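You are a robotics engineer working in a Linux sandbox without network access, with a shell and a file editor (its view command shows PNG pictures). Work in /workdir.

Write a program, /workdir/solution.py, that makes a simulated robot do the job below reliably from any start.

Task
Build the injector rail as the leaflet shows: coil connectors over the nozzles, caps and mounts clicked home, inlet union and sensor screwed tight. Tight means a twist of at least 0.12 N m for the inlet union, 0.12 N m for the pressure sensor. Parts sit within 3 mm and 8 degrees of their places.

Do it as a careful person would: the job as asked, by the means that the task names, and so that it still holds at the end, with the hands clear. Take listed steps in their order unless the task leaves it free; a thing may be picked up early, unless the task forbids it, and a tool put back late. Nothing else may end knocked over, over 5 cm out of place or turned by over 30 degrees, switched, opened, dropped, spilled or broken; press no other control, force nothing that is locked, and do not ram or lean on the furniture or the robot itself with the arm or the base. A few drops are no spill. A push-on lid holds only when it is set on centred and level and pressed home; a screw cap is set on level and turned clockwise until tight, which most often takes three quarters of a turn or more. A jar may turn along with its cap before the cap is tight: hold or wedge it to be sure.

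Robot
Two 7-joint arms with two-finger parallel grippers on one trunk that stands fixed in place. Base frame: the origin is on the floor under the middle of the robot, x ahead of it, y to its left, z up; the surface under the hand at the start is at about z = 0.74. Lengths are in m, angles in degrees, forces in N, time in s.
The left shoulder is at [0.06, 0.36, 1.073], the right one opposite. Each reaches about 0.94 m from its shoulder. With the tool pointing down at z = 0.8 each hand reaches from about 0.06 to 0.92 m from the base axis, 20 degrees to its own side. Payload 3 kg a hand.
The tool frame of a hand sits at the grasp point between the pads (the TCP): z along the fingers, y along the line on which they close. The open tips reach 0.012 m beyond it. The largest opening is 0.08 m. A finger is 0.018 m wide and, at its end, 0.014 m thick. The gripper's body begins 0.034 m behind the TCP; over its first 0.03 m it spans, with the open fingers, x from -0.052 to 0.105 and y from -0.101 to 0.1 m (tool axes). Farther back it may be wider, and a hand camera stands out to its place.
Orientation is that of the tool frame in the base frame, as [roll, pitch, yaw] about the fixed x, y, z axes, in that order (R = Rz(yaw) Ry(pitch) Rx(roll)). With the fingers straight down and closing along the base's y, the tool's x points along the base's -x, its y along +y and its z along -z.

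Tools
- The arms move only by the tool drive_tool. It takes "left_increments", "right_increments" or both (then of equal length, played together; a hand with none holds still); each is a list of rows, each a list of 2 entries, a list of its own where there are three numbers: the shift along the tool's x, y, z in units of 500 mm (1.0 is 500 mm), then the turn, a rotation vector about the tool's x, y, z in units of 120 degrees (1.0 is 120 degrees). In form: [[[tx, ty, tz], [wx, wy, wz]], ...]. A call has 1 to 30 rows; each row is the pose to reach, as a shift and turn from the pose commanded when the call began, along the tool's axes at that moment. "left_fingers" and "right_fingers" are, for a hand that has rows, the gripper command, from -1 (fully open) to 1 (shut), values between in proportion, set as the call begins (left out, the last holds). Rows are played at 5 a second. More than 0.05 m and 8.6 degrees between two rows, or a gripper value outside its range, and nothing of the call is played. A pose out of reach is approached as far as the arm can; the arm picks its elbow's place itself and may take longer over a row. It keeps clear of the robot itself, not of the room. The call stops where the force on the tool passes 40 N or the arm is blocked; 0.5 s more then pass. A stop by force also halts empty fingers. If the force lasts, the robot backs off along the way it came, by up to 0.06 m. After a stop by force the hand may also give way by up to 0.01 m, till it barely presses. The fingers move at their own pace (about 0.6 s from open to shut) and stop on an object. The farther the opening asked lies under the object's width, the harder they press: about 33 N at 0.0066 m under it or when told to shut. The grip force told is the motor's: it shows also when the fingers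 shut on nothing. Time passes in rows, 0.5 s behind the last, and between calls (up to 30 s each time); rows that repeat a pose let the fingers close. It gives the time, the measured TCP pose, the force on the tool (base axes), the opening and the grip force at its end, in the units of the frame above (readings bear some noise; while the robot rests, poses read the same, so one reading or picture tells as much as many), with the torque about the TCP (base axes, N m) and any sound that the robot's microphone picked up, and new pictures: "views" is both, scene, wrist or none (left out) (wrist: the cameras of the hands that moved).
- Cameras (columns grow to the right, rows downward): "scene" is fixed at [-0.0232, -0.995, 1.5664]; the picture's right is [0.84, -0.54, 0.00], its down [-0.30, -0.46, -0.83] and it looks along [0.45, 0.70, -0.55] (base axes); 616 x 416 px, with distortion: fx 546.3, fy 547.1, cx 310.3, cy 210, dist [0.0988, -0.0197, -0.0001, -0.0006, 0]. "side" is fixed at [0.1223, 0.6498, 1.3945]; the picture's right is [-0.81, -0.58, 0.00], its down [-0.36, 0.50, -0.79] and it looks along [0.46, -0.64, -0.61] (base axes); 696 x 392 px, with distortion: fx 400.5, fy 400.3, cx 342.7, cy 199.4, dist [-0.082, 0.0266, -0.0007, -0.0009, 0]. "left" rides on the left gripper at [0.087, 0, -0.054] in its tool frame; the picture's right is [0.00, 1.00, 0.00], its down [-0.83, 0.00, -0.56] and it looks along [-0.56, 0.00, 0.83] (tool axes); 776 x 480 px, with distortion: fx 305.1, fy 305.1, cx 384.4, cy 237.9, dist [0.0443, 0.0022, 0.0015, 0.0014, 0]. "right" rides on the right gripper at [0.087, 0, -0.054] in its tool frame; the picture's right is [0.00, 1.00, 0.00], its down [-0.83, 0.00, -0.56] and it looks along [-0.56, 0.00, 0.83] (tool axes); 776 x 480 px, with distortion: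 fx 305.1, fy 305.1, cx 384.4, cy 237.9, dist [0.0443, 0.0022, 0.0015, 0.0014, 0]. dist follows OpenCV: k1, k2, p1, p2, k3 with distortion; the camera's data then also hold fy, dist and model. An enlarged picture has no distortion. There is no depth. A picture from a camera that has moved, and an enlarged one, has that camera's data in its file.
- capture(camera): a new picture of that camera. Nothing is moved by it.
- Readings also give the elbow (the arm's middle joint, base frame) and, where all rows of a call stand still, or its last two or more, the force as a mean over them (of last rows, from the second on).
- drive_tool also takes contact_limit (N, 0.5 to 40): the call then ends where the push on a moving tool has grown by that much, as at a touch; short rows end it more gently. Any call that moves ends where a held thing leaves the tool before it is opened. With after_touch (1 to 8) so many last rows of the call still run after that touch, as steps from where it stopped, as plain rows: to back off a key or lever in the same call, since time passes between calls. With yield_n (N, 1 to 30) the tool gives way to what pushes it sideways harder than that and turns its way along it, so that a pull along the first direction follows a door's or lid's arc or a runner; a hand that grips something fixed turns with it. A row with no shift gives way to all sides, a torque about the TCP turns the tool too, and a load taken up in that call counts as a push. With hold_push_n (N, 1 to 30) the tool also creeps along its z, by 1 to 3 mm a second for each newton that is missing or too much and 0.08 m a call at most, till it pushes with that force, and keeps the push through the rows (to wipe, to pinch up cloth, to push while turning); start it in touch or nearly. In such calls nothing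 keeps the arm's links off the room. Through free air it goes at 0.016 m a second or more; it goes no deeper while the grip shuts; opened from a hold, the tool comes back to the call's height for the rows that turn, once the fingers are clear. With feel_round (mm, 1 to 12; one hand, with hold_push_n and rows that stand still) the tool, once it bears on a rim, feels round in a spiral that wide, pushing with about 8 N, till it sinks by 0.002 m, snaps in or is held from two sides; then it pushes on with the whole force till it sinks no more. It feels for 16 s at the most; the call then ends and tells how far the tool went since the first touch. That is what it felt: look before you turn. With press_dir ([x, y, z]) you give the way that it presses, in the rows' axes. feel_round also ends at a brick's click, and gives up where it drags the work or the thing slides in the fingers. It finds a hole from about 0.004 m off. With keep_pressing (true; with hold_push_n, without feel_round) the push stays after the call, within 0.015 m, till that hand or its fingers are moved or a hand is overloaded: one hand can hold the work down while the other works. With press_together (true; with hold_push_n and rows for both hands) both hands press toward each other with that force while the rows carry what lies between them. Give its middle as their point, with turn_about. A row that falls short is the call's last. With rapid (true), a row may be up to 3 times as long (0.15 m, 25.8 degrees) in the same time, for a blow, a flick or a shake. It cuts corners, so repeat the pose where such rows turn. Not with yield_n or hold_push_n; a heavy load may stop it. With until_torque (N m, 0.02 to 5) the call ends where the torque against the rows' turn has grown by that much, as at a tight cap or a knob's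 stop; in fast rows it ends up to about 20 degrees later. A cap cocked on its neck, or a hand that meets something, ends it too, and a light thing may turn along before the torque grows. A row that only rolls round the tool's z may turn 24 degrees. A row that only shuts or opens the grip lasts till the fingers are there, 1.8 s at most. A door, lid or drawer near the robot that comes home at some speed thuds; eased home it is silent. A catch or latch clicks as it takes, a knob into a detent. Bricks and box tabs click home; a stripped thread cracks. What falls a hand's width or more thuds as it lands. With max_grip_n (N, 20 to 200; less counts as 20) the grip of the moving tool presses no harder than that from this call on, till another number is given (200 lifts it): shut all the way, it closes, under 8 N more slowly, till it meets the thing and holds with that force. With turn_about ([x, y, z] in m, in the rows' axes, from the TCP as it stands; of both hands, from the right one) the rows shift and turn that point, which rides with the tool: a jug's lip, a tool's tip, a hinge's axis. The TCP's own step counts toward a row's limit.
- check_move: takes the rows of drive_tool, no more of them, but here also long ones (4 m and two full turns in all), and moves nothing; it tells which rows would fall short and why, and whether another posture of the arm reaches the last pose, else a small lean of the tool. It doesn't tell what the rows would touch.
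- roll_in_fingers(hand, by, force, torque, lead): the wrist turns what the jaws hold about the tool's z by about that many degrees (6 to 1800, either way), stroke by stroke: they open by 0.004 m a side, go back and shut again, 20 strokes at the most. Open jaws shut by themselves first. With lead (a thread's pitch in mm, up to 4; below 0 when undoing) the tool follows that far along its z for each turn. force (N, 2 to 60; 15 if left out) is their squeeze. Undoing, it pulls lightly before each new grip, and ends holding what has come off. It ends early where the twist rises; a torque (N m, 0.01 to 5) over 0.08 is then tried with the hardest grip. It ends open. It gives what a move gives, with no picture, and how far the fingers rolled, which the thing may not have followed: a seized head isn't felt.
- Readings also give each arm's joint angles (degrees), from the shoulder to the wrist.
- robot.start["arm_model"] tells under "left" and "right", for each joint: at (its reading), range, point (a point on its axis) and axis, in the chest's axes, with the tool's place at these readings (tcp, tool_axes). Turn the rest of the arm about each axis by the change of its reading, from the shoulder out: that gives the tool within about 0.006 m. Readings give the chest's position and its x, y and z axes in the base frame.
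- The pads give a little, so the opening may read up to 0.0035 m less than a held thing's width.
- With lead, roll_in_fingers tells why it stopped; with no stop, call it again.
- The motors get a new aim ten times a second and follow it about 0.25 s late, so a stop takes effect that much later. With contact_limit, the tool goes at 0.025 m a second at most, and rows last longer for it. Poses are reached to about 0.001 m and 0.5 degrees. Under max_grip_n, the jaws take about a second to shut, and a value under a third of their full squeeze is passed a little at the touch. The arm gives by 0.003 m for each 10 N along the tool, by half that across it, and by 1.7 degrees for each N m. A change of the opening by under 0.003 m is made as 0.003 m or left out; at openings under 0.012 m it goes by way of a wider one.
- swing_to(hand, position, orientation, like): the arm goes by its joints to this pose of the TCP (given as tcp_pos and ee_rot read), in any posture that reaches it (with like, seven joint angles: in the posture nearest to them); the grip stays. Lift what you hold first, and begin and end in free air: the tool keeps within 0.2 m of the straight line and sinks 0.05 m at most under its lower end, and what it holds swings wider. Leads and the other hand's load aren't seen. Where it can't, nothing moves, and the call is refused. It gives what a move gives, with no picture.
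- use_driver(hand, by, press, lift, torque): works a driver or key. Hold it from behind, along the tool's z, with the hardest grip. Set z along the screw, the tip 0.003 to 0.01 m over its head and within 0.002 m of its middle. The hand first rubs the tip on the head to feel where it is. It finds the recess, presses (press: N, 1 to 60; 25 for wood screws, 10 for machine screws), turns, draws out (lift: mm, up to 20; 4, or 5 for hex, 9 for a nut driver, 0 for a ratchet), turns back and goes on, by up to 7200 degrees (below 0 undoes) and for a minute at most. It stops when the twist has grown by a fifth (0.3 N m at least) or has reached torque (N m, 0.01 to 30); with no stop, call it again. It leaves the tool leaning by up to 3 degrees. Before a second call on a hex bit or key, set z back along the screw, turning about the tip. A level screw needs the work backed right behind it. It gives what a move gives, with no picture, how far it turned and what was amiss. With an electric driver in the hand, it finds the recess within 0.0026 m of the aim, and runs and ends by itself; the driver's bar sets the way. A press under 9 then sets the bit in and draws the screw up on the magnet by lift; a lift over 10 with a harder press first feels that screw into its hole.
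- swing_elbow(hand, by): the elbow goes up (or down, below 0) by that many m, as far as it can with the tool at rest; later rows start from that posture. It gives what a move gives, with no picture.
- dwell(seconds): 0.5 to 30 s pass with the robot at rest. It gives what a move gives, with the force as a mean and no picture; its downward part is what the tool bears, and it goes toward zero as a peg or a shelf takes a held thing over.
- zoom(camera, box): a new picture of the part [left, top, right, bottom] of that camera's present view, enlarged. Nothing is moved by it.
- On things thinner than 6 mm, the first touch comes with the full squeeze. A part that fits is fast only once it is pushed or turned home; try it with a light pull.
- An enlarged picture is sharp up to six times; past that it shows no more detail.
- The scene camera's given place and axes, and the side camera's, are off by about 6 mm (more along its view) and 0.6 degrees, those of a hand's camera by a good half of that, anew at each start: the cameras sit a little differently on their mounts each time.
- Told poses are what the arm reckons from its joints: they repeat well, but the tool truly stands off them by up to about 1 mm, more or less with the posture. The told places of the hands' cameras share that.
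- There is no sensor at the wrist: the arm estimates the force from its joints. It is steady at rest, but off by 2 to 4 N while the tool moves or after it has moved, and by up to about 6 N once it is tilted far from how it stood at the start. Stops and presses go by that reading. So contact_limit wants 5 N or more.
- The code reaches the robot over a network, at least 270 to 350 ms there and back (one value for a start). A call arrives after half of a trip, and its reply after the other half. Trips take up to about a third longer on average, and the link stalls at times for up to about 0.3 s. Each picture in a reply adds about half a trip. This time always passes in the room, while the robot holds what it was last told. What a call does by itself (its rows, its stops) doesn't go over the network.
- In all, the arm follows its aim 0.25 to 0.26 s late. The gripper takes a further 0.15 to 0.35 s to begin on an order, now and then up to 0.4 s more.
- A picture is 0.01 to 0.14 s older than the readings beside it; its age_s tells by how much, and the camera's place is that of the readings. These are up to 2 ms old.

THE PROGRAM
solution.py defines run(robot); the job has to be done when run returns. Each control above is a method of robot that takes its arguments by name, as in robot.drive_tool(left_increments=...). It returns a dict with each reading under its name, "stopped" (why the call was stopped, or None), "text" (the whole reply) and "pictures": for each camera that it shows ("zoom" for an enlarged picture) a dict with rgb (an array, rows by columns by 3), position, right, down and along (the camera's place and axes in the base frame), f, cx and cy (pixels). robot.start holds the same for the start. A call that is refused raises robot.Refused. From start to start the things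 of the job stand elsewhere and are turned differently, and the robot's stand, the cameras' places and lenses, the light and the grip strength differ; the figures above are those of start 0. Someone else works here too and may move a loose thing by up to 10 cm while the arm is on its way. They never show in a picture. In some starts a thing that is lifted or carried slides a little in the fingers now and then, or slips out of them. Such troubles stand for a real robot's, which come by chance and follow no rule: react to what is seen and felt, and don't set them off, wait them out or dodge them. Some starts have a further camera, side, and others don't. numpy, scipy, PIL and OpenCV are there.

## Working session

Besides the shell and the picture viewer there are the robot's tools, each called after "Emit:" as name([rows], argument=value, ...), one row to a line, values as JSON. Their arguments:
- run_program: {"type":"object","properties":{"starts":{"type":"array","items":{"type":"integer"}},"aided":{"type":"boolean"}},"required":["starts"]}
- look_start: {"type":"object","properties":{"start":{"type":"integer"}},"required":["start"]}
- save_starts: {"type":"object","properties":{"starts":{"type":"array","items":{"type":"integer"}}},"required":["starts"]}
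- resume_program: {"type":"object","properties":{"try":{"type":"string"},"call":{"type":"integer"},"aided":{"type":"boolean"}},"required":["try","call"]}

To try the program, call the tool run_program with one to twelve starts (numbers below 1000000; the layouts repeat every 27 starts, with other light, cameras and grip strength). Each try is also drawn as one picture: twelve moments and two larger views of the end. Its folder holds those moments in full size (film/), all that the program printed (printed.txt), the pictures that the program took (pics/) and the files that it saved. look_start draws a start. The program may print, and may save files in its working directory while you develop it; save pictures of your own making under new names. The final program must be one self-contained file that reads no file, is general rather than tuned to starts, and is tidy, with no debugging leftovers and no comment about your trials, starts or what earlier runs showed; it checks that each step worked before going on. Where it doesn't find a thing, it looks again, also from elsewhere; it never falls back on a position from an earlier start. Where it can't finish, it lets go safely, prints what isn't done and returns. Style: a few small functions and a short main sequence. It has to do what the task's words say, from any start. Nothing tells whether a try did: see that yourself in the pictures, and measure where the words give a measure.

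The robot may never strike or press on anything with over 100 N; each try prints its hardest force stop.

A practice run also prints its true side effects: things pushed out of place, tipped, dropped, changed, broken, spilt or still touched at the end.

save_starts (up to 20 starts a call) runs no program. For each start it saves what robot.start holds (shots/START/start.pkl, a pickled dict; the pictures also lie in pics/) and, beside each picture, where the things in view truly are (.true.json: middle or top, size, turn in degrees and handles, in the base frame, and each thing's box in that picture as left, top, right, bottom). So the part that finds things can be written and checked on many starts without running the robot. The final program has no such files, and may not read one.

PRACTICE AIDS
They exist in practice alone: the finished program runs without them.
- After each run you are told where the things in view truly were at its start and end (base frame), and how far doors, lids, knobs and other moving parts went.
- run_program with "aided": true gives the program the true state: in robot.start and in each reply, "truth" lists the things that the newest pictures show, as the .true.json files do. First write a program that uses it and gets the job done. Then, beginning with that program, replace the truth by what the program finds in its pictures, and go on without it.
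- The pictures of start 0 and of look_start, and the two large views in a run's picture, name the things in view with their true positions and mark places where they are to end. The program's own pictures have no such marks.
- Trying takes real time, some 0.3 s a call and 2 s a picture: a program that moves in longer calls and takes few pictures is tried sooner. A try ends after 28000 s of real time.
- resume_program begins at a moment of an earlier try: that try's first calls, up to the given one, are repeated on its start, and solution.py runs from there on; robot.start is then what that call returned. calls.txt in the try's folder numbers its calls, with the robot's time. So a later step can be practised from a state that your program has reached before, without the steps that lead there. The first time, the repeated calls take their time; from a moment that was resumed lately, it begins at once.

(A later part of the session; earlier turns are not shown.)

```bash
cd /workdir; for s in 10 12; do n=$(grep -E "force on the tool (pass|rose|went)|overload|backed|blocked|passed" runs/021_start$s/log.txt | head -1 | sed 's/^\[\([0-9]*\).*/\1/'); echo "== $s $n"; [ -n "$n" ] && dev/lg 021_start$s $((n-7)) $((n+5)) missing; done; grep -h "<" runs/021_start1[02]/log.txt | grep -v -E "touch|\[\]$|snap|fingers rolled|it sank" | tr -s ' ' | cut -c1-400
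```

```text
== 10 138
[131 244s] fit check_grip 0.70 [ 0.1 0. -0.1] [-0.3 0.5 0. ]
[132 244s] fit follow 0.66 [0.7 1.1 0.2] [ 0. 0.2 -0.3]
[134 251s] fit check_grip 0.70 [ 0.2 -0. -0.2] [-0.1 -0.1 -0. ]
[135 251s] fit follow 0.54 [-0.4 -0.6 0. ] [ 0. -0. 0.3]
[137 257s] < drive_tool left [500.7 104.8 39.8] F [-3.1, -1.3, 2.5] op 18.9 ['stopped in row 8 (left hand): touch']
[137 257s] depth 2.1 xy [62.2 35.9]
[137 257s] FASTEN left rubber mount(62, 35.6)
[138 258s] < drive_tool left [500.6 104.5 33.8] F [-2.4, -1.2, 2.3] op 18.9 ['heard: snap', 'stops so far: 1, the hardest at 115 N', 'stopped in row 4 (left hand): the force on the tool passed its limit at 115 N (the readings are 
[139 260s] < drive_tool left [500.6 104.5 33.8] F [-2.3, -1.6, 1.3] op 29.8 ['stops so far: 1, the hardest at 115 N']
[140 262s] < drive_tool left [500.2 104.2 135.2] F [-1.3, -1.2, -0.3] op 29.8 ['stops so far: 1, the hardest at 115 N']
[140 262s] INSPECT rubber mount(62, 35.6)
[141 262s] fit follow 0.62 [ 0.3 -0.1 -0.1] [-0. 0.3 0. ]
[142 262s] presence rubber mount 0.38
[142 262s] PICK inlet union@[ 778. -126. 10.3] t101 h-2 right [ 773.1 -126.4 15.6] y4 p12 51.03
[143 268s] < swing_to left [379.9 349.9 289.7] F [-2.4, -1.1, -0.8] op 29.8 ['stops so far: 1, the hardest at 115 N']
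== 12 199
[193 545s] fit follow 0.70 [-0.5 1.3 0.2] [-0. -0.2 -0.1]
[195 549s] fit check_grip 0.75 [-0.1 0. 0. ] [0. 0.2 0. ]
[196 549s] fit follow 0.64 [-0.2 -0.1 -0.1] [-0.1 -0.2 -0.1]
[198 554s] < drive_tool right [526.4 -82.4 92.3] F [1.1, 1.9, 0.0] op 9.3 ['stopped in row 8 (right hand): touch']
[198 554s] depth 0.4 xy [-50.6 -11.4]
[199 568s] < drive_tool right [522.3 -81.1 75.5] F [0.2, -1.4, 0.2] op 9.3 ['the right tool went since the first touch: [-0.0043, 0.0013, 0.0]', 'stops so far: 1, the hardest at 40 N', 'stopped in row 3 (right hand): the force on 
[199 568s] depth 17.1 xy [-50.3 -7. ]
[200 569s] < drive_tool right [522.2 -81.3 77.7] F [0.1, -0.3, -1.0] op 9.3 ['stops so far: 1, the hardest at 40 N']
[200 569s] FASTEN right plunger(-51, -11.5)
[201 571s] < drive_tool right [522.2 -81.3 77.6] F [0.1, -0.3, -0.8] op 20.3 ['stops so far: 1, the hardest at 40 N']
[202 573s] < drive_tool right [522.2 -81.5 135. ] F [-1.2, 0.2, -0.9] op 20.3 ['stops so far: 1, the hardest at 40 N']
[202 573s] INSPECT plunger(-51, -11.5)
[203 573s] fit follow 0.64 [-2.3 1.5 0.3] [-0.1 -0.2 -1.6]
[204 573s] presence plunger 0.39
[204 573s] PICK plunger@[633. -58.8 17.1] t0 h-0 right [633. -58.9 31.1] y-15 p0 19.57
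[139 260s] < drive_tool left [500.6 104.5 33.8] F [-2.3, -1.6, 1.3] op 29.8 ['stops so far: 1, the hardest at 115 N']
[140 262s] < drive_tool left [500.2 104.2 135.2] F [-1.3, -1.2, -0.3] op 29.8 ['stops so far: 1, the hardest at 115 N']
[143 268s] < swing_to left [379.9 349.9 289.7] F [-2.4, -1.1, -0.8] op 29.8 ['stops so far: 1, the hardest at 115 N']
[144 271s] < swing_to right [ 773.5 -126.1 135.2] F [-0.1, 0.3, 2.7] op 35.5 ['stops so far: 1, the hardest at 115 N']
[146 278s] < drive_tool right [ 774.9 -128.8 27.6] F [0.9, 1.0, 0.8] op 50.4 ['stops so far: 1, the hardest at 115 N']
[147 280s] < drive_tool right [ 773.9 -128.7 15.7] F [0.0, 0.5, 1.2] op 50.4 ['stops so far: 1, the hardest at 115 N']
[148 282s] < drive_tool right [ 773.9 -128.8 15.6] F [0.0, 0.8, 1.4] op 39.5 ['stops so far: 1, the hardest at 115 N']
[149 285s] < drive_tool right [ 773.3 -128.6 134.4] F [0.8, 0.6, -0.7] op 39.5 ['stops so far: 1, the hardest at 115 N']
[150 287s] < swing_to right [430.3 -40. 134.7] F [0.5, 0.9, 0.3] op 39.5 ['stops so far: 1, the hardest at 115 N']
[151 293s] < drive_tool right [429.7 -40.3 28.1] F [1.5, 0.1, 2.1] op 39.5 ['stops so far: 1, the hardest at 115 N']
[152 295s] < drive_tool right [429.5 -39.3 17.6] F [1.3, -0.4, 5.3] op 39.5 ['stops so far: 1, the hardest at 115 N']
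[153 297s] < drive_tool right [429.7 -39.2 15.6] F [1.1, -0.1, 2.7] op 50.4 ['stops so far: 1, the hardest at 115 N']
[154 299s] < drive_tool right [429.4 -40.2 135.6] F [1.8, 2.2, 2.8] op 50.4 ['stops so far: 1, the hardest at 115 N']
[155 303s] < swing_to right [426. -28.5 135.2] F [-0.4, -0.4, 1.4] op 50.4 ['stops so far: 1, the hardest at 115 N']
[157 309s] < drive_tool right [424.9 -30.8 26.9] F [-0.9, 2.2, 1.3] op 31.5 ['stops so far: 1, the hardest at 115 N']
[158 311s] < drive_tool right [424.4 -30.4 15.5] F [-0.3, 3.1, 1.0] op 31.5 ['stops so far: 1, the hardest at 115 N']
[159 313s] < drive_tool right [424.4 -30.4 15.5] F [-0.3, 2.7, 0.9] op 21.6 ['stops so far: 1, the hardest at 115 N']
[160 315s] < drive_tool right [424.8 -29.9 134.5] F [1.2, 1.5, 0.3] op 21.6 ['stops so far: 1, the hardest at 115 N']
[161 322s] < swing_to right [599.9 -0.2 160.2] F [2.3, 2.0, 1.6] op 21.6 ['stops so far: 1, the hardest at 115 N']
[163 327s] < swing_to left [598.7 96.9 221. ] F [-3.1, -1.4, 1.2] op 29.8 ['stops so far: 1, the hardest at 115 N']
[164 329s] < drive_tool left [598.4 44.5 185.7] F [-2.4, -0.2, 1.3] op 35.7 ['stops so far: 1, the hardest at 115 N']
[166 332s] < drive_tool left [599.1 23.2 170.6] F [-2.2, -0.1, 1.9] op 35.7 ['stops so far: 1, the hardest at 115 N']
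[167 334s] < drive_tool left [599.4 22.6 171.1] F [-2.6, 1.0, 0.4] op 11.3 ['stops so far: 1, the hardest at 115 N']
[168 336s] < drive_tool right [600. -0.1 160.1] F [1.7, 1.5, 1.9] op 35.7 ['stops so far: 1, the hardest at 115 N']
[169 337s] < drive_tool right [599.5 -42.6 202. ] F [3.3, 1.7, -0.8] op 35.7 ['stops so far: 1, the hardest at 115 N']
[170 341s] < swing_to right [ 379.6 -350.1 289.8] F [0.8, 2.2, 2.3] op 35.7 ['stops so far: 1, the hardest at 115 N']
[171 344s] < swing_to left [377.6 215.5 134.7] F [-2.8, -1.3, 0.9] op 11.3 ['stops so far: 1, the hardest at 115 N']
[174 351s] < drive_tool left [378.2 214. 71.1] F [-0.7, 0.9, 0.2] op 11.3 ['stops so far: 1, the hardest at 115 N']
[177 355s] < drive_tool left [379. 213.7 68.2] F [-1.9, -0.3, 0.3] op 11.3 ['stops so far: 1, the hardest at 115 N']
[182 564s] < drive_tool left [378. 220. 58.5] F [-0.8, 1.1, 2.4] op 21.2 ['stops so far: 1, the hardest at 115 N']
[183 566s] < drive_tool left [377.7 219.6 134.4] F [-2.0, 0.7, 0.8] op 21.2 ['stops so far: 1, the hardest at 115 N']
[184 569s] < swing_to left [378.7 214.4 134.3] F [-1.6, 0.0, 0.8] op 21.2 ['stops so far: 1, the hardest at 115 N']
[187 575s] < swing_to left [605. 31.4 134.9] F [-1.4, 0.0, 0.9] op 21.2 ['stops so far: 1, the hardest at 115 N']
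[189 581s] < drive_tool left [605.6 31.6 26.9] F [-2.6, -0.2, 0.3] op 32.3 ['stops so far: 1, the hardest at 115 N']
[190 584s] < drive_tool left [605.5 30.4 14.3] F [-0.3, 1.6, 2.1] op 32.3 ['stops so far: 1, the hardest at 115 N']
[191 585s] < drive_tool left [605.6 30.4 14.4] F [-0.3, 1.6, 2.1] op 21.4 ['stops so far: 1, the hardest at 115 N']
[192 588s] < drive_tool left [606.3 30.3 135.3] F [-1.7, 1.3, 1.0] op 21.4 ['stops so far: 1, the hardest at 115 N']
[193 592s] < swing_to left [600.6 0. 159.7] F [-3.0, -1.3, -1.3] op 21.4 ['stops so far: 1, the hardest at 115 N']
[195 597s] < swing_to right [602. -81.8 237.6] F [1.8, -1.7, 1.0] op 35.7 ['stops so far: 1, the hardest at 115 N']
[196 599s] < drive_tool right [600.3 -38.4 193. ] F [2.0, 0.5, -0.1] op 35.7 ['stops so far: 1, the hardest at 115 N']
[198 602s] < drive_tool right [601.2 -19.3 173.9] F [1.4, -0.5, 1.8] op 35.7 ['stops so far: 1, the hardest at 115 N']
[199 604s] < drive_tool right [601. -19.3 173.8] F [0.7, -0.8, 2.0] op 21.2 ['stops so far: 1, the hardest at 115 N']
[200 606s] < drive_tool left [600.3 -0.2 159.9] F [-1.2, 0.5, -0.6] op 35.5 ['stops so far: 1, the hardest at 115 N']
[201 607s] < drive_tool left [600.1 42.7 202.2] F [-1.1, 0.6, -1.2] op 35.5 ['stops so far: 1, the hardest at 115 N']
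[202 611s] < swing_to left [379.5 350.2 289.4] F [-1.9, 1.4, 1.0] op 35.5 ['stops so far: 1, the hardest at 115 N']
[203 614s] < swing_to right [470.8 50.6 135.2] F [0.5, 1.3, 0.6] op 21.2 ['stops so far: 1, the hardest at 115 N']
[206 620s] < drive_tool right [471.2 50.4 71.2] F [0.0, -1.1, 1.2] op 21.2 ['stops so far: 1, the hardest at 115 N']
[209 623s] < drive_tool right [470.8 52. 67. ] F [0.8, -1.1, 1.0] op 21.2 ['stops so far: 1, the hardest at 115 N']
[212 698s] < drive_tool right [470.9 49.2 55.9] F [0.8, 0.2, 2.6] op 33.6 ['stops so far: 1, the hardest at 115 N']
[213 700s] < drive_tool right [471.1 48.5 134.3] F [0.3, -1.4, 1.0] op 33.6 ['stops so far: 1, the hardest at 115 N']
[214 703s] < swing_to right [ 379.8 -350. 290.5] F [-1.1, 1.6, 0.6] op 33.6 ['stops so far: 1, the hardest at 115 N']
[215 706s] < swing_to left [470.8 51. 135.2] F [-2.2, 1.7, 0.5] op 35.5 ['stops so far: 1, the hardest at 115 N']
[218 720s] < swing_to left [561.7 -43. 134.4] F [-2.6, -0.7, 2.2] op 35.5 ['stops so far: 1, the hardest at 115 N']
[220 726s] < drive_tool left [562.1 -43.4 43.3] F [-1.4, 0.3, 0.6] op 19.5 ['stops so far: 1, the hardest at 115 N']
[221 728s] < drive_tool left [562.7 -42.9 31.3] F [-2.5, -1.3, 2.4] op 19.5 ['stops so far: 1, the hardest at 115 N']
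[222 730s] < drive_tool left [562.7 -42.9 31.5] F [-2.5, -1.2, 3.1] op 9.0 ['stops so far: 1, the hardest at 115 N']
[223 732s] < drive_tool left [562.8 -43. 134.3] F [-3.2, 0.3, 0.1] op 9.0 ['stops so far: 1, the hardest at 115 N']
[224 734s] < swing_to left [400.1 178.6 135.1] F [-1.6, -1.2, 1.6] op 9.0 ['stops so far: 1, the hardest at 115 N']
[227 739s] < drive_tool left [400.6 178.1 104.3] F [-2.3, -1.4, 1.4] op 9.0 ['stops so far: 1, the hardest at 115 N']
[230 743s] < drive_tool left [401.2 179.1 101.8] F [-1.3, -0.2, -0.3] op 9.0 ['stops so far: 1, the hardest at 115 N']
[231 746s] < drive_tool left [400.3 178.4 77.7] F [-1.4, 1.4, 1.0] op 9.0 ['stops so far: 1, the hardest at 115 N']
[232 748s] < drive_tool left [400.3 178.4 77.7] F [-1.7, 0.5, 1.5] op 20.2 ['stops so far: 1, the hardest at 115 N']
[233 750s] < drive_tool left [400.4 178.4 135.4] F [-4.1, 0.2, -0.3] op 20.2 ['stops so far: 1, the hardest at 115 N']
[234 751s] < swing_to left [400.6 178.4 134.9] F [-2.9, -1.1, 1.1] op 20.2 ['stops so far: 1, the hardest at 115 N']
[237 766s] < swing_to left [ 655. -219.1 134.6] F [-1.9, 3.3, 0.0] op 20.2 ['stops so far: 1, the hardest at 115 N']
[239 772s] < drive_tool left [ 655.6 -220.9 44.2] F [-1.6, -0.3, 1.0] op 20.2 ['stops so far: 1, the hardest at 115 N']
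[240 774s] < drive_tool left [ 655.5 -220.6 30.2] F [-0.9, 0.3, 1.3] op 20.2 ['stops so far: 1, the hardest at 115 N']
[241 776s] < drive_tool left [ 655.1 -221.1 30.7] F [-1.8, 1.3, 1.2] op 8.8 ['stops so far: 1, the hardest at 115 N']
[242 778s] < drive_tool left [ 654.8 -221. 134.6] F [-1.4, 2.9, 2.0] op 8.8 ['stops so far: 1, the hardest at 115 N']
[243 783s] < swing_to left [416.5 149.3 135. ] F [-1.9, -1.3, 0.3] op 9.0 ['stops so far: 1, the hardest at 115 N']
[245 785s] < swing_to left [416.7 149. 135.2] F [-3.1, -1.6, 1.3] op 9.0 ['stops so far: 1, the hardest at 115 N']
[247 789s] < drive_tool left [416.2 148.9 103.9] F [-2.6, -0.3, 2.3] op 9.0 ['stops so far: 1, the hardest at 115 N']
[250 792s] < drive_tool left [415.8 148.3 101.1] F [-0.6, -0.4, 1.8] op 9.0 ['stops so far: 1, the hardest at 115 N']
[251 796s] < drive_tool left [416.3 148.3 78.4] F [-0.6, 0.5, 2.0] op 9.0 ['stops so far: 1, the hardest at 115 N']
[252 797s] < drive_tool left [416.3 148.3 78.4] F [-0.9, 0.2, 2.2] op 20.2 ['stops so far: 1, the hardest at 115 N']
[253 799s] < drive_tool left [415.5 148.7 135. ] F [-1.6, 0.0, -0.2] op 20.2 ['stops so far: 1, the hardest at 115 N']
[254 801s] < swing_to left [416.1 148.9 135. ] F [0.4, 0.1, 1.3] op 20.2 ['stops so far: 1, the hardest at 115 N']
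[257 816s] < swing_to left [379.7 350.2 290.3] F [0.7, -0.8, 1.4] op 20.2 ['stops so far: 1, the hardest at 115 N']
[258 819s] < swing_to right [ 697.6 -266.8 134.9] F [1.6, 1.2, 1.8] op 33.6 ['stops so far: 1, the hardest at 115 N']
[260 824s] < drive_tool right [ 697.1 -267.6 43.1] F [0.9, -0.7, 1.7] op 19.5 ['stops so far: 1, the hardest at 115 N']
[261 826s] < drive_tool right [ 697.1 -267.3 31.4] F [0.6, 0.4, 1.4] op 19.5 ['stops so far: 1, the hardest at 115 N']
[262 828s] < drive_tool right [ 697.1 -267.3 31.4] F [0.4, 0.5, 1.4] op 9.0 ['stops so far: 1, the hardest at 115 N']
[263 830s] < drive_tool right [ 696.3 -267. 134.9] F [1.2, 0.8, 1.9] op 9.0 ['stops so far: 1, the hardest at 115 N']
[264 832s] < swing_to right [449.4 -59.9 134.6] F [0.7, 1.3, 2.7] op 9.0 ['stops so far: 1, the hardest at 115 N']
[265 837s] < drive_tool right [450.8 -60.3 42.6] F [-1.2, 1.1, 1.7] op 9.0 ['stops so far: 1, the hardest at 115 N']
[266 840s] < drive_tool right [450.3 -59.5 31.5] F [0.1, 0.4, 3.4] op 9.0 ['stops so far: 1, the hardest at 115 N']
[267 841s] < drive_tool right [450. -59.7 30.6] F [0.2, -0.3, 0.2] op 20.2 ['stops so far: 1, the hardest at 115 N']
[268 843s] < drive_tool right [449.6 -59.9 135.1] F [0.0, 1.0, 0.3] op 20.2 ['stops so far: 1, the hardest at 115 N']
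[269 853s] < swing_to right [ 379.5 -350.3 289.9] F [1.4, 1.3, 0.3] op 20.2 ['stops so far: 1, the hardest at 115 N']
[270 856s] < swing_to left [450.4 -59.6 135.2] F [-1.6, 0.8, 1.4] op 20.2 ['stops so far: 1, the hardest at 115 N']
[273 871s] < drive_tool left [450. -57.5 42.7] F [-1.5, -0.8, 0.5] op 20.2 ['stops so far: 1, the hardest at 115 N']
[274 873s] < drive_tool left [450.9 -58.5 31. ] F [-1.0, -0.5, 0.4] op 20.2 ['stops so far: 1, the hardest at 115 N']
[275 875s] < drive_tool left [451. -58.6 31.3] F [-0.2, -0.6, 1.6] op 9.0 ['stops so far: 1, the hardest at 115 N']
[276 877s] < drive_tool left [450.8 -58.3 134.6] F [-2.2, -0.1, -0.1] op 9.0 ['stops so far: 1, the hardest at 115 N']
[277 879s] < swing_to left [433.1 118.8 135.4] F [-2.0, -1.4, 0.3] op 9.0 ['stops so far: 1, the hardest at 115 N']
[280 884s] < drive_tool left [433.8 118.4 103.9] F [-2.9, -0.4, 1.0] op 9.0 ['stops so far: 1, the hardest at 115 N']
[283 887s] < drive_tool left [433.1 119.2 102. ] F [-3.1, 0.8, 0.3] op 9.0 ['stops so far: 1, the hardest at 115 N']
[284 890s] < drive_tool left [433.8 118.4 77.8] F [-4.1, -0.2, 0.4] op 9.0 ['stops so far: 1, the hardest at 115 N']
[285 892s] < drive_tool left [433.9 118.5 77.8] F [-3.5, 0.3, -0.2] op 20.2 ['stops so far: 1, the hardest at 115 N']
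[286 894s] < drive_tool left [433.5 118.6 135. ] F [-2.4, 0.7, -0.2] op 20.2 ['stops so far: 1, the hardest at 115 N']
[289 898s] < swing_to left [380. 350. 289.6] F [-2.8, -1.6, 0.8] op 20.2 ['stops so far: 1, the hardest at 115 N']
[290 900s] < swing_to right [ 389.2 -168.8 134.6] F [0.0, 2.5, 2.1] op 20.2 ['stops so far: 1, the hardest at 115 N']
[292 906s] < drive_tool right [ 389.1 -171.3 43.1] F [1.1, 1.5, 1.6] op 20.2 ['stops so far: 1, the hardest at 115 N']
[293 908s] < drive_tool right [ 389.3 -172.5 31.8] F [1.1, -0.4, 0.7] op 20.2 ['stops so far: 1, the hardest at 115 N']
[294 910s] < drive_tool right [ 389.3 -172.5 31.3] F [1.4, 0.7, 0.7] op 8.8 ['stops so far: 1, the hardest at 115 N']
[295 912s] < drive_tool right [ 389.5 -172.5 135.3] F [-0.6, 0.4, 0.2] op 8.8 ['stops so far: 1, the hardest at 115 N']
[296 914s] < swing_to right [449.4 88.7 134.4] F [0.1, -0.3, 2.0] op 9.0 ['stops so far: 1, the hardest at 115 N']
< truncated lines 141-260 >
...']
[218 603s] < drive_tool right [529.8 -49.6 78.2] F [-0.6, 1.3, 1.1] op 9.3 ['stops so far: 1, the hardest at 40 N']
[219 605s] < drive_tool right [529.7 -49.4 78.3] F [-0.8, 0.1, 1.0] op 19.1 ['stops so far: 1, the hardest at 40 N']
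[220 607s] < drive_tool right [529.7 -50.3 134.9] F [0.3, 0.3, -1.2] op 19.1 ['stops so far: 1, the hardest at 40 N']
[223 612s] < swing_to right [ 693.8 -128.4 134.7] F [-0.2, 0.1, 2.3] op 19.1 ['stops so far: 1, the hardest at 40 N']
[225 618s] < drive_tool right [ 692.5 -127.7 42.9] F [0.8, 0.4, 1.8] op 19.1 ['stops so far: 1, the hardest at 40 N']
[226 620s] < drive_tool right [ 692.3 -127.9 31.4] F [-0.2, 1.1, 1.6] op 19.1 ['stops so far: 1, the hardest at 40 N']
[227 622s] < drive_tool right [ 692.4 -127.9 31.5] F [-0.2, 1.1, 1.7] op 9.3 ['stops so far: 1, the hardest at 40 N']
[228 624s] < drive_tool right [ 691.5 -128.9 135.2] F [0.3, 1.1, -0.4] op 9.3 ['stops so far: 1, the hardest at 40 N']
[229 626s] < swing_to right [540.1 -16.2 135.3] F [-1.0, 0.6, 0.5] op 9.3 ['stops so far: 1, the hardest at 40 N']
[232 632s] < drive_tool right [538.9 -15.7 103.9] F [0.0, -0.1, 0.8] op 9.3 ['stops so far: 1, the hardest at 40 N']
[235 635s] < drive_tool right [539.2 -16.8 101.7] F [-0.2, -0.1, 0.5] op 9.3 ['stops so far: 1, the hardest at 40 N']
[236 639s] < drive_tool right [539.3 -16.2 79.7] F [1.4, -0.5, 3.0] op 9.3 ['stops so far: 1, the hardest at 40 N']
[237 640s] < drive_tool right [539.2 -16.2 79.8] F [1.4, -0.5, 3.2] op 20.3 ['stops so far: 1, the hardest at 40 N']
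[238 642s] < drive_tool right [539.8 -16.8 134.4] F [0.3, 1.0, 0.5] op 20.3 ['stops so far: 1, the hardest at 40 N']
[241 647s] < swing_to right [ 755.7 -100. 134.8] F [0.7, 0.8, -0.2] op 20.3 ['stops so far: 1, the hardest at 40 N']
[243 652s] < drive_tool right [755.1 -99.7 43.7] F [0.0, -0.4, 2.8] op 20.3 ['stops so far: 1, the hardest at 40 N']
[244 655s] < drive_tool right [ 755.2 -100.3 30.7] F [0.4, 1.0, 1.7] op 20.3 ['stops so far: 1, the hardest at 40 N']
[245 656s] < drive_tool right [ 755.2 -100.3 30.7] F [0.4, 1.0, 1.8] op 9.3 ['stops so far: 1, the hardest at 40 N']
[246 658s] < drive_tool right [ 755.3 -100.3 135.6] F [0.4, -0.5, -1.5] op 9.3 ['stops so far: 1, the hardest at 40 N']
[247 661s] < swing_to right [547.8 15.6 135. ] F [-0.3, 0.9, -0.6] op 9.3 ['stops so far: 1, the hardest at 40 N']
[250 665s] < drive_tool right [548.5 16.3 103.9] F [1.8, -1.7, 0.8] op 9.3 ['stops so far: 1, the hardest at 40 N']
[253 669s] < drive_tool right [548.1 16.1 100.9] F [2.2, -1.3, 0.9] op 9.3 ['stops so far: 1, the hardest at 40 N']
[254 672s] < drive_tool right [547.5 16.1 78. ] F [1.1, -1.0, 1.1] op 9.3 ['stops so far: 1, the hardest at 40 N']
[255 674s] < drive_tool right [547.5 16.2 78.1] F [1.1, -1.0, 1.3] op 20.3 ['stops so far: 1, the hardest at 40 N']
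[256 676s] < drive_tool right [547.6 15.7 134.4] F [1.0, 1.3, 0.2] op 20.3 ['stops so far: 1, the hardest at 40 N']
[259 681s] < swing_to right [ 379.8 -349.8 289.8] F [1.9, 1.4, -0.2] op 20.3 ['stops so far: 1, the hardest at 40 N']
[260 684s] < swing_to left [593.3 341.1 135.1] F [-0.9, -0.6, -0.3] op 34.5 ['stops so far: 1, the hardest at 40 N']
[262 690s] < drive_tool left [592.4 341.5 38.6] F [-0.3, 1.3, 1.1] op 48.4 ['stops so far: 1, the hardest at 40 N']
[263 693s] < drive_tool left [592.4 341.8 26.4] F [0.1, 0.9, 0.1] op 48.4 ['stops so far: 1, the hardest at 40 N']
[264 695s] < drive_tool left [592.4 341.9 26.5] F [0.0, 0.7, -0.1] op 39.7 ['stops so far: 1, the hardest at 40 N']
[265 697s] < drive_tool left [592.1 341.2 134.7] F [0.6, 1.0, -1.9] op 39.7 ['stops so far: 1, the hardest at 40 N']
[266 700s] < swing_to left [528.4 -83.7 135.3] F [-0.5, 1.1, -1.7] op 39.7 ['stops so far: 1, the hardest at 40 N']
[269 705s] < drive_tool left [527.4 -84.2 99.2] F [-0.4, 1.2, -0.2] op 39.7 ['stops so far: 1, the hardest at 40 N']
[272 709s] < drive_tool left [528.7 -84.9 97. ] F [0.3, 1.2, -0.7] op 39.7 ['stops so far: 1, the hardest at 40 N']
[274 717s] < drive_tool left [528.2 -83.8 53.5] F [-1.1, 0.0, 0.7] op 48.7 ['stops so far: 1, the hardest at 40 N']
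[275 719s] < drive_tool left [528.6 -83.5 135.2] F [0.4, -0.2, -0.6] op 48.7 ['stops so far: 1, the hardest at 40 N']
[278 725s] < swing_to left [692.2 162.6 135.2] F [-0.8, 0.5, -0.7] op 48.7 ['stops so far: 1, the hardest at 40 N']
[280 732s] < drive_tool left [691.8 162.1 38.6] F [0.0, 1.5, 0.8] op 48.7 ['stops so far: 1, the hardest at 40 N']
[281 734s] < drive_tool left [690.1 161.4 27.1] F [0.2, 1.3, 0.8] op 48.7 ['stops so far: 1, the hardest at 40 N']
[282 736s] < drive_tool left [690. 161.5 27.1] F [0.4, 1.3, 0.5] op 39.7 ['stops so far: 1, the hardest at 40 N']
[283 738s] < drive_tool left [690.7 161. 134.8] F [-0.1, 0.6, -1.1] op 39.7 ['stops so far: 1, the hardest at 40 N']
[284 740s] < swing_to left [537.1 -52.2 135.1] F [1.0, -0.1, -2.3] op 39.7 ['stops so far: 1, the hardest at 40 N']
[287 746s] < drive_tool left [537.3 -51.4 100. ] F [0.2, 0.1, -1.5] op 39.7 ['stops so far: 1, the hardest at 40 N']
[290 749s] < drive_tool left [536.2 -51.8 97.1] F [0.3, -0.5, -1.8] op 39.7 ['stops so far: 1, the hardest at 40 N']
[292 757s] < drive_tool left [537.4 -52.6 54.1] F [-0.5, 0.3, -0.3] op 48.7 ['stops so far: 1, the hardest at 40 N']
[293 759s] < drive_tool left [537.8 -52.4 134.8] F [1.3, 1.1, -0.8] op 48.7 ['stops so far: 1, the hardest at 40 N']
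[296 765s] < swing_to left [498.2 252. 134.9] F [0.2, -1.2, -0.8] op 48.7 ['stops so far: 1, the hardest at 40 N']
[298 772s] < drive_tool left [497.9 251. 38.2] F [-0.7, -0.6, -0.3] op 48.7 ['stops so far: 1, the hardest at 40 N']
[299 774s] < drive_tool left [497.8 250.8 26.5] F [-0.8, 0.7, -1.3] op 48.7 ['stops so far: 1, the hardest at 40 N']
[300 775s] < drive_tool left [497.8 250.8 26.6] F [-0.9, 0.8, -1.2] op 39.7 ['stops so far: 1, the hardest at 40 N']
[301 778s] < drive_tool left [497.2 251.6 135.1] F [-0.6, -0.4, -2.2] op 39.7 ['stops so far: 1, the hardest at 40 N']
[302 783s] < swing_to left [546.6 -18.1 135.4] F [0.6, -0.2, -0.3] op 39.7 ['stops so far: 1, the hardest at 40 N']
[305 788s] < drive_tool left [546.8 -16.6 98.8] F [-0.2, -1.4, -0.9] op 39.7 ['stops so far: 1, the hardest at 40 N']
[308 792s] < drive_tool left [545.6 -16.7 96.6] F [0.2, -1.6, -1.2] op 39.7 ['stops so far: 1, the hardest at 40 N']
[309 798s] < drive_tool left [546.3 -17.6 53.4] F [-2.3, 2.3, 4.6] op 39.7 ['stops so far: 1, the hardest at 40 N']
[310 800s] < drive_tool left [546.3 -17.6 53.4] F [-0.6, 0.7, -0.2] op 48.7 ['stops so far: 1, the hardest at 40 N']
[311 802s] < drive_tool left [546.5 -17.3 132.5] F [-1.0, 1.1, -2.5] op 48.7 ['stops so far: 1, the hardest at 40 N']
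[312 807s] < swing_to left [546.2 -17.7 134.8] F [-1.0, 0.1, -0.6] op 48.7 ['stops so far: 1, the hardest at 40 N']
[315 814s] < swing_to left [824.3 262.2 135.4] F [-1.5, 0.2, -0.9] op 48.7 ['stops so far: 1, the hardest at 40 N']
[317 821s] < drive_tool left [823.6 261.7 38.2] F [-1.3, 0.7, 1.1] op 35.7 ['stops so far: 1, the hardest at 40 N']
[318 823s] < drive_tool left [824.8 261.4 25.6] F [0.0, 0.8, 0.6] op 35.7 ['stops so far: 1, the hardest at 40 N']
[319 825s] < drive_tool left [824.7 261.4 25.5] F [0.0, 0.9, 0.7] op 25.5 ['stops so far: 1, the hardest at 40 N']
[320 827s] < drive_tool left [825.1 261.7 135.2] F [0.8, 0.7, -0.1] op 25.5 ['stops so far: 1, the hardest at 40 N']
[321 831s] < swing_to left [410.1 39.8 134.8] F [0.0, 0.4, 0.0] op 25.5 ['stops so far: 1, the hardest at 40 N']
[322 836s] < drive_tool left [409.7 39.8 36.8] F [0.0, 1.3, 0.3] op 25.5 ['stops so far: 1, the hardest at 40 N']
[323 838s] < drive_tool left [410.1 40. 25.2] F [-0.4, 2.8, 1.2] op 25.5 ['stops so far: 1, the hardest at 40 N']
[324 840s] < drive_tool left [410.2 40. 24. ] F [-0.5, 2.7, -0.5] op 36.5 ['stops so far: 1, the hardest at 40 N']
[325 842s] < drive_tool left [409.9 40.3 135.5] F [-0.2, -0.1, -1.9] op 36.5 ['stops so far: 1, the hardest at 40 N']
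[326 846s] < swing_to left [409.6 40.4 135.3] F [-0.8, 0.3, -1.5] op 36.5 ['stops so far: 1, the hardest at 40 N']
[328 852s] < drive_tool left [408.3 40.4 37.7] F [-0.2, 1.0, -1.0] op 48.4 ['stops so far: 1, the hardest at 40 N']
[329 855s] < drive_tool left [408.3 40.6 25.6] F [-0.1, 0.4, -0.1] op 48.4 ['stops so far: 1, the hardest at 40 N']
[330 857s] < drive_tool left [408.3 40.6 25.7] F [-0.3, 0.5, -0.2] op 39.7 ['stops so far: 1, the hardest at 40 N']
[331 859s] < drive_tool left [408.6 41.6 134.9] F [0.2, 0.3, -1.0] op 39.7 ['stops so far: 1, the hardest at 40 N']
[332 865s] < swing_to left [554.8 14. 134.5] F [-1.8, 0.9, -1.7] op 39.7 ['stops so far: 1, the hardest at 40 N']
[335 870s] < drive_tool left [555.3 15.8 98.9] F [-2.1, 0.4, -1.6] op 39.7 ['stops so far: 1, the hardest at 40 N']
[338 874s] < drive_tool left [554.6 16. 95.3] F [-2.1, 0.3, -1.7] op 39.7 ['stops so far: 1, the hardest at 40 N']
[339 880s] < drive_tool left [555.4 15.2 52.9] F [-1.8, 1.1, 5.3] op 39.7 ['stops so far: 1, the hardest at 40 N']
[340 882s] < drive_tool left [555.4 15.2 52.9] F [0.5, -0.3, -1.1] op 48.7 ['stops so far: 1, the hardest at 40 N']
[341 884s] < drive_tool left [554.9 15.5 131.9] F [0.1, 1.5, -1.1] op 48.7 ['stops so far: 1, the hardest at 40 N']
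[342 889s] < swing_to left [554.7 14.6 135.3] F [-1.7, -1.4, -0.3] op 48.7 ['stops so far: 1, the hardest at 40 N']
[345 897s] < swing_to left [633.9 146.6 135. ] F [-0.8, 0.2, -1.9] op 48.7 ['stops so far: 1, the hardest at 40 N']
[347 903s] < drive_tool left [632. 145.1 29.4] F [-0.3, 0.8, 1.0] op 31.6 ['stops so far: 1, the hardest at 40 N']
[348 905s] < drive_tool left [632.8 146. 17.4] F [0.2, -0.1, 0.7] op 31.6 ['stops so far: 1, the hardest at 40 N']
[349 907s] < drive_tool left [632.8 146. 17.4] F [0.3, 0.0, 0.5] op 21.2 ['stops so far: 1, the hardest at 40 N']
[350 909s] < drive_tool left [633.7 146. 134.8] F [0.8, 1.1, -2.0] op 21.2 ['stops so far: 1, the hardest at 40 N']
[351 912s] < swing_to left [524. -81.4 135.2] F [-0.6, 1.5, -0.2] op 21.2 ['stops so far: 1, the hardest at 40 N']
[354 917s] < drive_tool left [521.6 -85. 90.3] F [-0.4, 1.3, -1.1] op 21.2 ['stops so far: 1, the hardest at 40 N']
[357 921s] < drive_tool left [522.8 -83.1 86.7] F [-0.6, 0.3, -1.5] op 21.2 ['stops so far: 1, the hardest at 40 N']
[361 931s] < drive_tool left [522.7 -83.8 67.7] F [1.3, 0.8, -0.3] op 32.2 ['stops so far: 1, the hardest at 40 N']
[362 933s] < drive_tool left [522.9 -83.1 120.6] F [-1.2, 0.9, -0.7] op 32.2 ['stops so far: 1, the hardest at 40 N']
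[363 934s] < drive_tool left [522.9 -83.2 135.1] F [0.1, 0.9, 0.1] op 32.2 ['stops so far: 1, the hardest at 40 N']
[366 939s] < swing_to left [768.1 166.9 134.6] F [0.2, -0.4, 0.3] op 32.2 ['stops so far: 1, the hardest at 40 N']
[368 945s] < drive_tool left [768.4 165.6 30.1] F [-2.0, -0.5, -0.1] op 32.2 ['stops so far: 1, the hardest at 40 N']
[369 947s] < drive_tool left [767.9 165.8 17. ] F [-0.9, 0.2, 0.1] op 32.2 ['stops so far: 1, the hardest at 40 N']
[370 949s] < drive_tool left [767.9 165.9 17.1] F [-0.7, 0.2, 0.0] op 21.2 ['stops so far: 1, the hardest at 40 N']
[371 951s] < drive_tool left [767.7 165.9 134.4] F [0.1, -0.3, 0.4] op 21.2 ['stops so far: 1, the hardest at 40 N']
[372 954s] < swing_to left [532. -49.1 135. ] F [0.6, 1.0, 0.1] op 21.2 ['stops so far: 1, the hardest at 40 N']
[375 960s] < drive_tool left [530.2 -50.7 89. ] F [-0.9, 1.1, -0.8] op 21.2 ['stops so far: 1, the hardest at 40 N']
[378 963s] < drive_tool left [530.8 -51.4 86.8] F [-1.3, 0.4, -0.8] op 21.2 ['stops so far: 1, the hardest at 40 N']
[382 975s] < drive_tool left [529.7 -51.1 68.4] F [0.3, 0.3, -1.1] op 32.5 ['stops so far: 1, the hardest at 40 N']
[383 977s] < drive_tool left [530.4 -51.2 120.7] F [-0.7, -1.2, -1.6] op 32.5 ['stops so far: 1, the hardest at 40 N']
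[384 978s] < drive_tool left [530.3 -51.3 135.6] F [-0.5, -1.0, -2.6] op 32.5 ['stops so far: 1, the hardest at 40 N']
[387 983s] < swing_to left [816.9 158.2 135.2] F [-1.9, -0.6, -1.2] op 32.5 ['stops so far: 1, the hardest at 40 N']
[389 989s] < drive_tool left [817.4 157.2 29.4] F [-1.2, -0.9, -0.7] op 32.5 ['stops so far: 1, the hardest at 40 N']
[390 991s] < drive_tool left [817.1 157. 17.1] F [-0.8, 0.1, 0.9] op 32.5 ['stops so far: 1, the hardest at 40 N']
[391 993s] < drive_tool left [817.1 157. 17. ] F [-0.9, 0.0, 0.9] op 21.2 ['stops so far: 1, the hardest at 40 N']
[392 995s] < drive_tool left [817.2 156.8 135.1] F [0.3, -0.5, -0.3] op 21.2 ['stops so far: 1, the hardest at 40 N']
[393 998s] < swing_to left [538.8 -18.1 135. ] F [-2.8, -0.4, -1.0] op 21.2 ['stops so far: 1, the hardest at 40 N']
[396 1003s] < drive_tool left [539.8 -18.9 89.3] F [-1.8, -0.1, -0.6] op 21.2 ['stops so far: 1, the hardest at 40 N']
[399 1007s] < drive_tool left [539.7 -20.5 85.8] F [-1.7, -0.4, -0.1] op 21.2 ['stops so far: 1, the hardest at 40 N']
[403 1018s] < drive_tool left [539.3 -18.8 69.2] F [-0.8, -0.1, -0.6] op 32.2 ['stops so far: 1, the hardest at 40 N']
[404 1020s] < drive_tool left [539.6 -19.7 120.2] F [-0.9, 0.1, -0.4] op 32.2 ['stops so far: 1, the hardest at 40 N']
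[405 1021s] < drive_tool left [539.8 -19.5 135.5] F [-1.4, -0.2, -0.2] op 32.2 ['stops so far: 1, the hardest at 40 N']
[406 1022s] < swing_to left [539.8 -18.7 135. ] F [0.2, 0.0, 0.2] op 32.2 ['stops so far: 1, the hardest at 40 N']
[409 1027s] < swing_to left [803.4 -2.7 134.8] F [-3.0, -0.9, -1.1] op 32.2 ['stops so far: 1, the hardest at 40 N']
[411 1033s] < drive_tool left [803.5 -3.1 29.9] F [-2.6, -1.9, 0.1] op 32.2 ['stops so far: 1, the hardest at 40 N']
[412 1036s] < drive_tool left [802.7 -3.3 17. ] F [-3.9, -1.2, -0.5] op 32.2 ['stops so far: 1, the hardest at 40 N']
[413 1037s] < drive_tool left [802.6 -3.3 16.9] F [-3.7, -1.1, -0.4] op 21.2 ['stops so far: 1, the hardest at 40 N']
[414 1040s] < drive_tool left [802.3 -3.2 135.3] F [-3.9, 0.2, -1.4] op 21.2 ['stops so far: 1, the hardest at 40 N']
[415 1043s] < swing_to left [547.8 15.5 135.2] F [-1.4, -0.6, -0.5] op 21.2 ['stops so far: 1, the hardest at 40 N']
[417 1045s] < swing_to left [547.8 14. 134.9] F [-2.4, -1.0, -2.2] op 21.2 ['stops so far: 1, the hardest at 40 N']
[419 1050s] < drive_tool left [547.5 13.4 88.8] F [-2.5, -0.7, -1.0] op 21.2 ['stops so far: 1, the hardest at 40 N']
[422 1053s] < drive_tool left [548.5 13.7 86.5] F [-2.7, 0.1, -0.9] op 21.2 ['stops so far: 1, the hardest at 40 N']
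[426 1064s] < drive_tool left [548.8 16. 70.1] F [-3.5, -0.1, -1.1] op 32.2 ['stops so far: 1, the hardest at 40 N']
[427 1066s] < drive_tool left [548.5 15.2 120.7] F [-2.0, 0.0, -1.9] op 32.2 ['stops so far: 1, the hardest at 40 N']
[428 1067s] < drive_tool left [548.6 15.3 135.1] F [-2.0, 0.2, -0.8] op 32.2 ['stops so far: 1, the hardest at 40 N']
[429 1070s] < swing_to left [547.9 14.6 135.5] F [-0.3, 0.5, -1.1] op 32.2 ['stops so far: 1, the hardest at 40 N']
[432 1074s] < swing_to left [379.5 349.9 289.9] F [0.0, 0.2, -0.4] op 32.2 ['stops so far: 1, the hardest at 40 N']
```

```bash
cd /workdir; grep -H roll_in runs/021*/log.txt runs/017*/log.txt | tr -s ' ' | sed 's/runs\///; s/\/log.txt//; s/< roll_in_fingers//; s/the twist at the wrist rose to the//' | cut -c1-210
```

```text
021_start1:[193 534s]  right [630.6 -88.8 54.7] F [0.7, -0.9, -0.5] op 19.4 ['fingers rolled: 1080.0', 'strokes: 7']
021_start1:[194 555s]  right [630.4 -88.6 54.9] F [-0.2, -1.8, -0.7] op 19.0 ['fingers rolled: 2.0', 'strokes: 2', 'stopped:  torque asked for']
021_start1:[237 725s]  right [ 454.9 -174.2 53.8] F [-0.5, -3.1, 1.1] op 34.6 ['fingers rolled: 1042.0', 'strokes: 8', 'stopped:  torque asked for']
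021_start10:[179 420s]  left [378.2 215.3 56. ] F [-1.1, 0.2, 0.8] op 19.3 ['stops so far: 1, the hardest at 115 N', 'fingers rolled: 1070.0', 'strokes: 7']
021_start10:[180 494s]  left [378.4 218.8 56.7] F [-3.7, -1.2, 1.2] op 18.3 ['stops so far: 1, the hardest at 115 N', 'fingers rolled: 601.0', 'strokes: 8']
021_start10:[181 563s]  left [378. 220. 58.5] F [-0.7, 1.1, 2.4] op 18.3 ['stops so far: 1, the hardest at 115 N', 'fingers rolled: 717.0', 'strokes: 8', 'stopped:  torque asked for']
021_start10:[211 697s]  right [470.9 49.2 55.9] F [1.0, 0.1, 2.4] op 33.6 ['stops so far: 1, the hardest at 115 N', 'fingers rolled: 1032.0', 'strokes: 8', 'stopped:  torque asked for']
021_start11:[285 540s]  left [461.8 -67.2 53.9] F [0.0, -1.7, -0.2] op 19.5 ['fingers rolled: 1040.0', 'strokes: 7']
021_start11:[286 561s]  left [461.8 -67.4 53.8] F [0.0, 0.6, 1.9] op 19.2 ['fingers rolled: 22.0', 'strokes: 2', 'stopped:  torque asked for']
021_start11:[317 697s]  left [651.5 -62.8 52.5] F [0.3, -0.8, 1.5] op 34.4 ['fingers rolled: 1051.0', 'strokes: 8', 'stopped:  torque asked for']
021_start12:[144 375s]  left [ 517.5 -128.7 54.3] F [0.0, -0.3, -2.0] op 19.1 ['fingers rolled: 1062.0', 'strokes: 8', 'stopped:  torque asked for']
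021_start12:[175 510s]  left [560.6 59.7 55.2] F [-0.6, -0.6, 0.2] op 34.5 ['fingers rolled: 1022.0', 'strokes: 8', 'stopped:  torque asked for']
021_start13:[153 388s]  left [611.2 152.9 55.9] F [-2.1, -0.9, 1.1] op 19.5 ['fingers rolled: 1050.0', 'strokes: 7']
021_start13:[154 449s]  left [610.4 152.8 56.9] F [-0.9, -1.3, 0.1] op 19.5 ['fingers rolled: 720.0', 'strokes: 5']
021_start13:[155 510s]  left [610.2 153.6 58. ] F [-2.6, -0.9, 0.6] op 18.5 ['fingers rolled: 720.0', 'strokes: 5']
021_start13:[156 571s]  left [609.5 154.2 59.9] F [-1.4, -1.6, -0.5] op 18.5 ['fingers rolled: 720.0', 'strokes: 5']
021_start13:[178 630s]  right [609.9 154.4 53.6] F [-0.3, -1.1, 0.0] op 19.2 ['fingers rolled: 2.0', 'strokes: 2', 'stopped:  torque asked for']
021_start13:[208 753s]  left [595.7 -34.8 55.2] F [-1.4, 0.4, -0.6] op 34.5 ['fingers rolled: 1060.0', 'strokes: 7']
021_start13:[209 776s]  left [595.9 -35.6 54.6] F [-1.0, 0.0, 0.7] op 34.5 ['fingers rolled: 17.0', 'strokes: 2', 'stopped:  torque asked for']
021_start14:[341 629s]  left [741.4 104.8 54.1] F [-1.4, 0.1, 1.6] op 19.5 ['fingers rolled: 1040.0', 'strokes: 7']
021_start14:[342 652s]  left [741.2 105.1 53.7] F [0.9, -0.9, -0.8] op 19.1 ['fingers rolled: 36.0', 'strokes: 2', 'stopped:  torque asked for']
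021_start14:[372 781s]  right [685. -80.1 54.9] F [-1.0, -0.3, -0.2] op 33.3 ['fingers rolled: 1042.0', 'strokes: 8', 'stopped:  torque asked for']
021_start15:[198 523s]  right [ 558.1 -178. 54.6] F [0.4, -0.9, -1.2] op 20.1 ['fingers rolled: 1042.0', 'strokes: 8', 'stopped:  torque asked for']
021_start15:[229 663s]  left [695.5 -45. 55.4] F [1.1, 0.3, -3.0] op 34.4 ['fingers rolled: 1030.0', 'strokes: 7']
021_start15:[230 686s]  left [695.6 -45.1 55.1] F [-1.3, 1.7, -1.4] op 34.4 ['fingers rolled: 32.0', 'strokes: 2', 'stopped:  torque asked for']
021_start211:[298 552s]  right [ 658.8 -200.9 54.9] F [0.2, 0.4, -0.8] op 18.9 ['fingers rolled: 1052.0', 'strokes: 8', 'stopped:  torque asked for']
021_start211:[342 718s]  right [650.4 -9.6 53.9] F [0.3, -0.4, 0.2] op 33.6 ['fingers rolled: 1042.0', 'strokes: 8', 'stopped:  torque asked for']
021_start6:[153 395s]  left [651.2 185.3 53. ] F [1.1, -0.7, 0.2] op 19.5 ['fingers rolled: 1050.0', 'strokes: 7']
021_start6:[154 415s]  left [651.4 185.1 53. ] F [0.2, 0.5, 0.2] op 19.5 ['fingers rolled: 12.0', 'strokes: 2', 'stopped:  torque asked for']
021_start6:[197 572s]  left [649.4 -5.8 53.8] F [1.7, -1.3, 0.4] op 34.2 ['fingers rolled: 1050.0', 'strokes: 7']
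021_start6:[198 592s]  left [649.4 -5.9 53.5] F [1.1, -0.6, 0.0] op 33.3 ['fingers rolled: 12.0', 'strokes: 2', 'stopped:  torque asked for']
021_start7:[154 392s]  right [381.9 -13.7 55.3] F [2.2, -1.2, 1.8] op 18.9 ['fingers rolled: 1032.0', 'strokes: 8', 'stopped:  torque asked for']
021_start7:[185 542s]  left [516.5 120.8 53.4] F [-0.5, 1.9, -1.7] op 33.6 ['fingers rolled: 1022.0', 'strokes: 8', 'stopped:  torque asked for']
021_start8:[199 480s]  left [576.6 209.3 56.2] F [1.3, 1.5, 1.6] op 19.5 ['fingers rolled: 1060.0', 'strokes: 7']
021_start8:[200 549s]  left [574.9 209.8 58. ] F [0.4, 0.6, -1.9] op 18.0 ['fingers rolled: 900.0', 'strokes: 6']
021_start8:[201 619s]  left [575.2 209.4 59. ] F [3.0, 0.9, 1.7] op 17.5 ['fingers rolled: 900.0', 'strokes: 6']
021_start8:[202 686s]  left [575.5 207.6 60.3] F [2.0, 1.4, -1.3] op 18.5 ['fingers rolled: 720.0', 'strokes: 7']
021_start9:[187 515s]  left [644.9 -94.6 55.8] F [-1.8, -1.0, -0.2] op 19.6 ['fingers rolled: 1040.0', 'strokes: 7']
021_start9:[188 537s]  left [645. -94.5 55.3] F [-0.9, 1.1, 0.1] op 18.0 ['fingers rolled: 48.0', 'strokes: 2', 'stopped:  torque asked for']
021_start9:[222 687s]  left [769.7 47.8 55.4] F [-0.4, -1.1, 0.4] op 33.3 ['fingers rolled: 1040.0', 'strokes: 7']
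021_start9:[223 709s]  left [769.5 48.2 55.2] F [-1.4, 0.0, -0.7] op 33.3 ['fingers rolled: 22.0', 'strokes: 2', 'stopped:  torque asked for']
017_start3:[243 660s]  right [480.1 -80.7 55.6] F [0.7, -0.4, -0.2] op 19.7 ['fingers rolled: 1050.0', 'strokes: 7']
017_start3:[244 705s]  right [479.3 -79.9 56.4] F [1.9, 0.6, -0.5] op 18.5 ['fingers rolled: 184.0', 'strokes: 6', 'stopped:  torque asked for']
017_start3:[274 839s]  right [668.5 -96.1 56.2] F [1.1, 0.3, -0.5] op 34.4 ['fingers rolled: 1066.0', 'strokes: 8', 'stopped:  torque asked for']
017_start4:[160 430s]  left [757.4 215.5 53. ] F [0.4, 0.9, 1.2] op 19.5 ['fingers rolled: 1040.0', 'strokes: 7']
017_start4:[161 451s]  left [757.1 215.8 52.8] F [-0.5, 0.8, 0.6] op 19.5 ['fingers rolled: 21.0', 'strokes: 2', 'stopped:  torque asked for']
017_start4:[192 579s]  left [720.3 26.8 55.2] F [0.6, 1.2, -0.8] op 34.3 ['fingers rolled: 1050.0', 'strokes: 7']
017_start4:[193 601s]  left [720. 27.2 54.9] F [0.6, -0.1, 0.7] op 34.6 ['fingers rolled: 12.0', 'strokes: 2', 'stopped:  torque asked for']
017_start5:[161 418s]  left [739.6 52.2 56.2] F [-0.1, -1.3, -2.1] op 19.2 ['fingers rolled: 1080.0', 'strokes: 8', 'stopped:  torque asked for']
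017_start5:[192 559s]  left [552.6 106.9 54.2] F [-0.3, -0.9, -1.2] op 33.3 ['fingers rolled: 1042.0', 'strokes: 8', 'stopped:  torque asked for']
```

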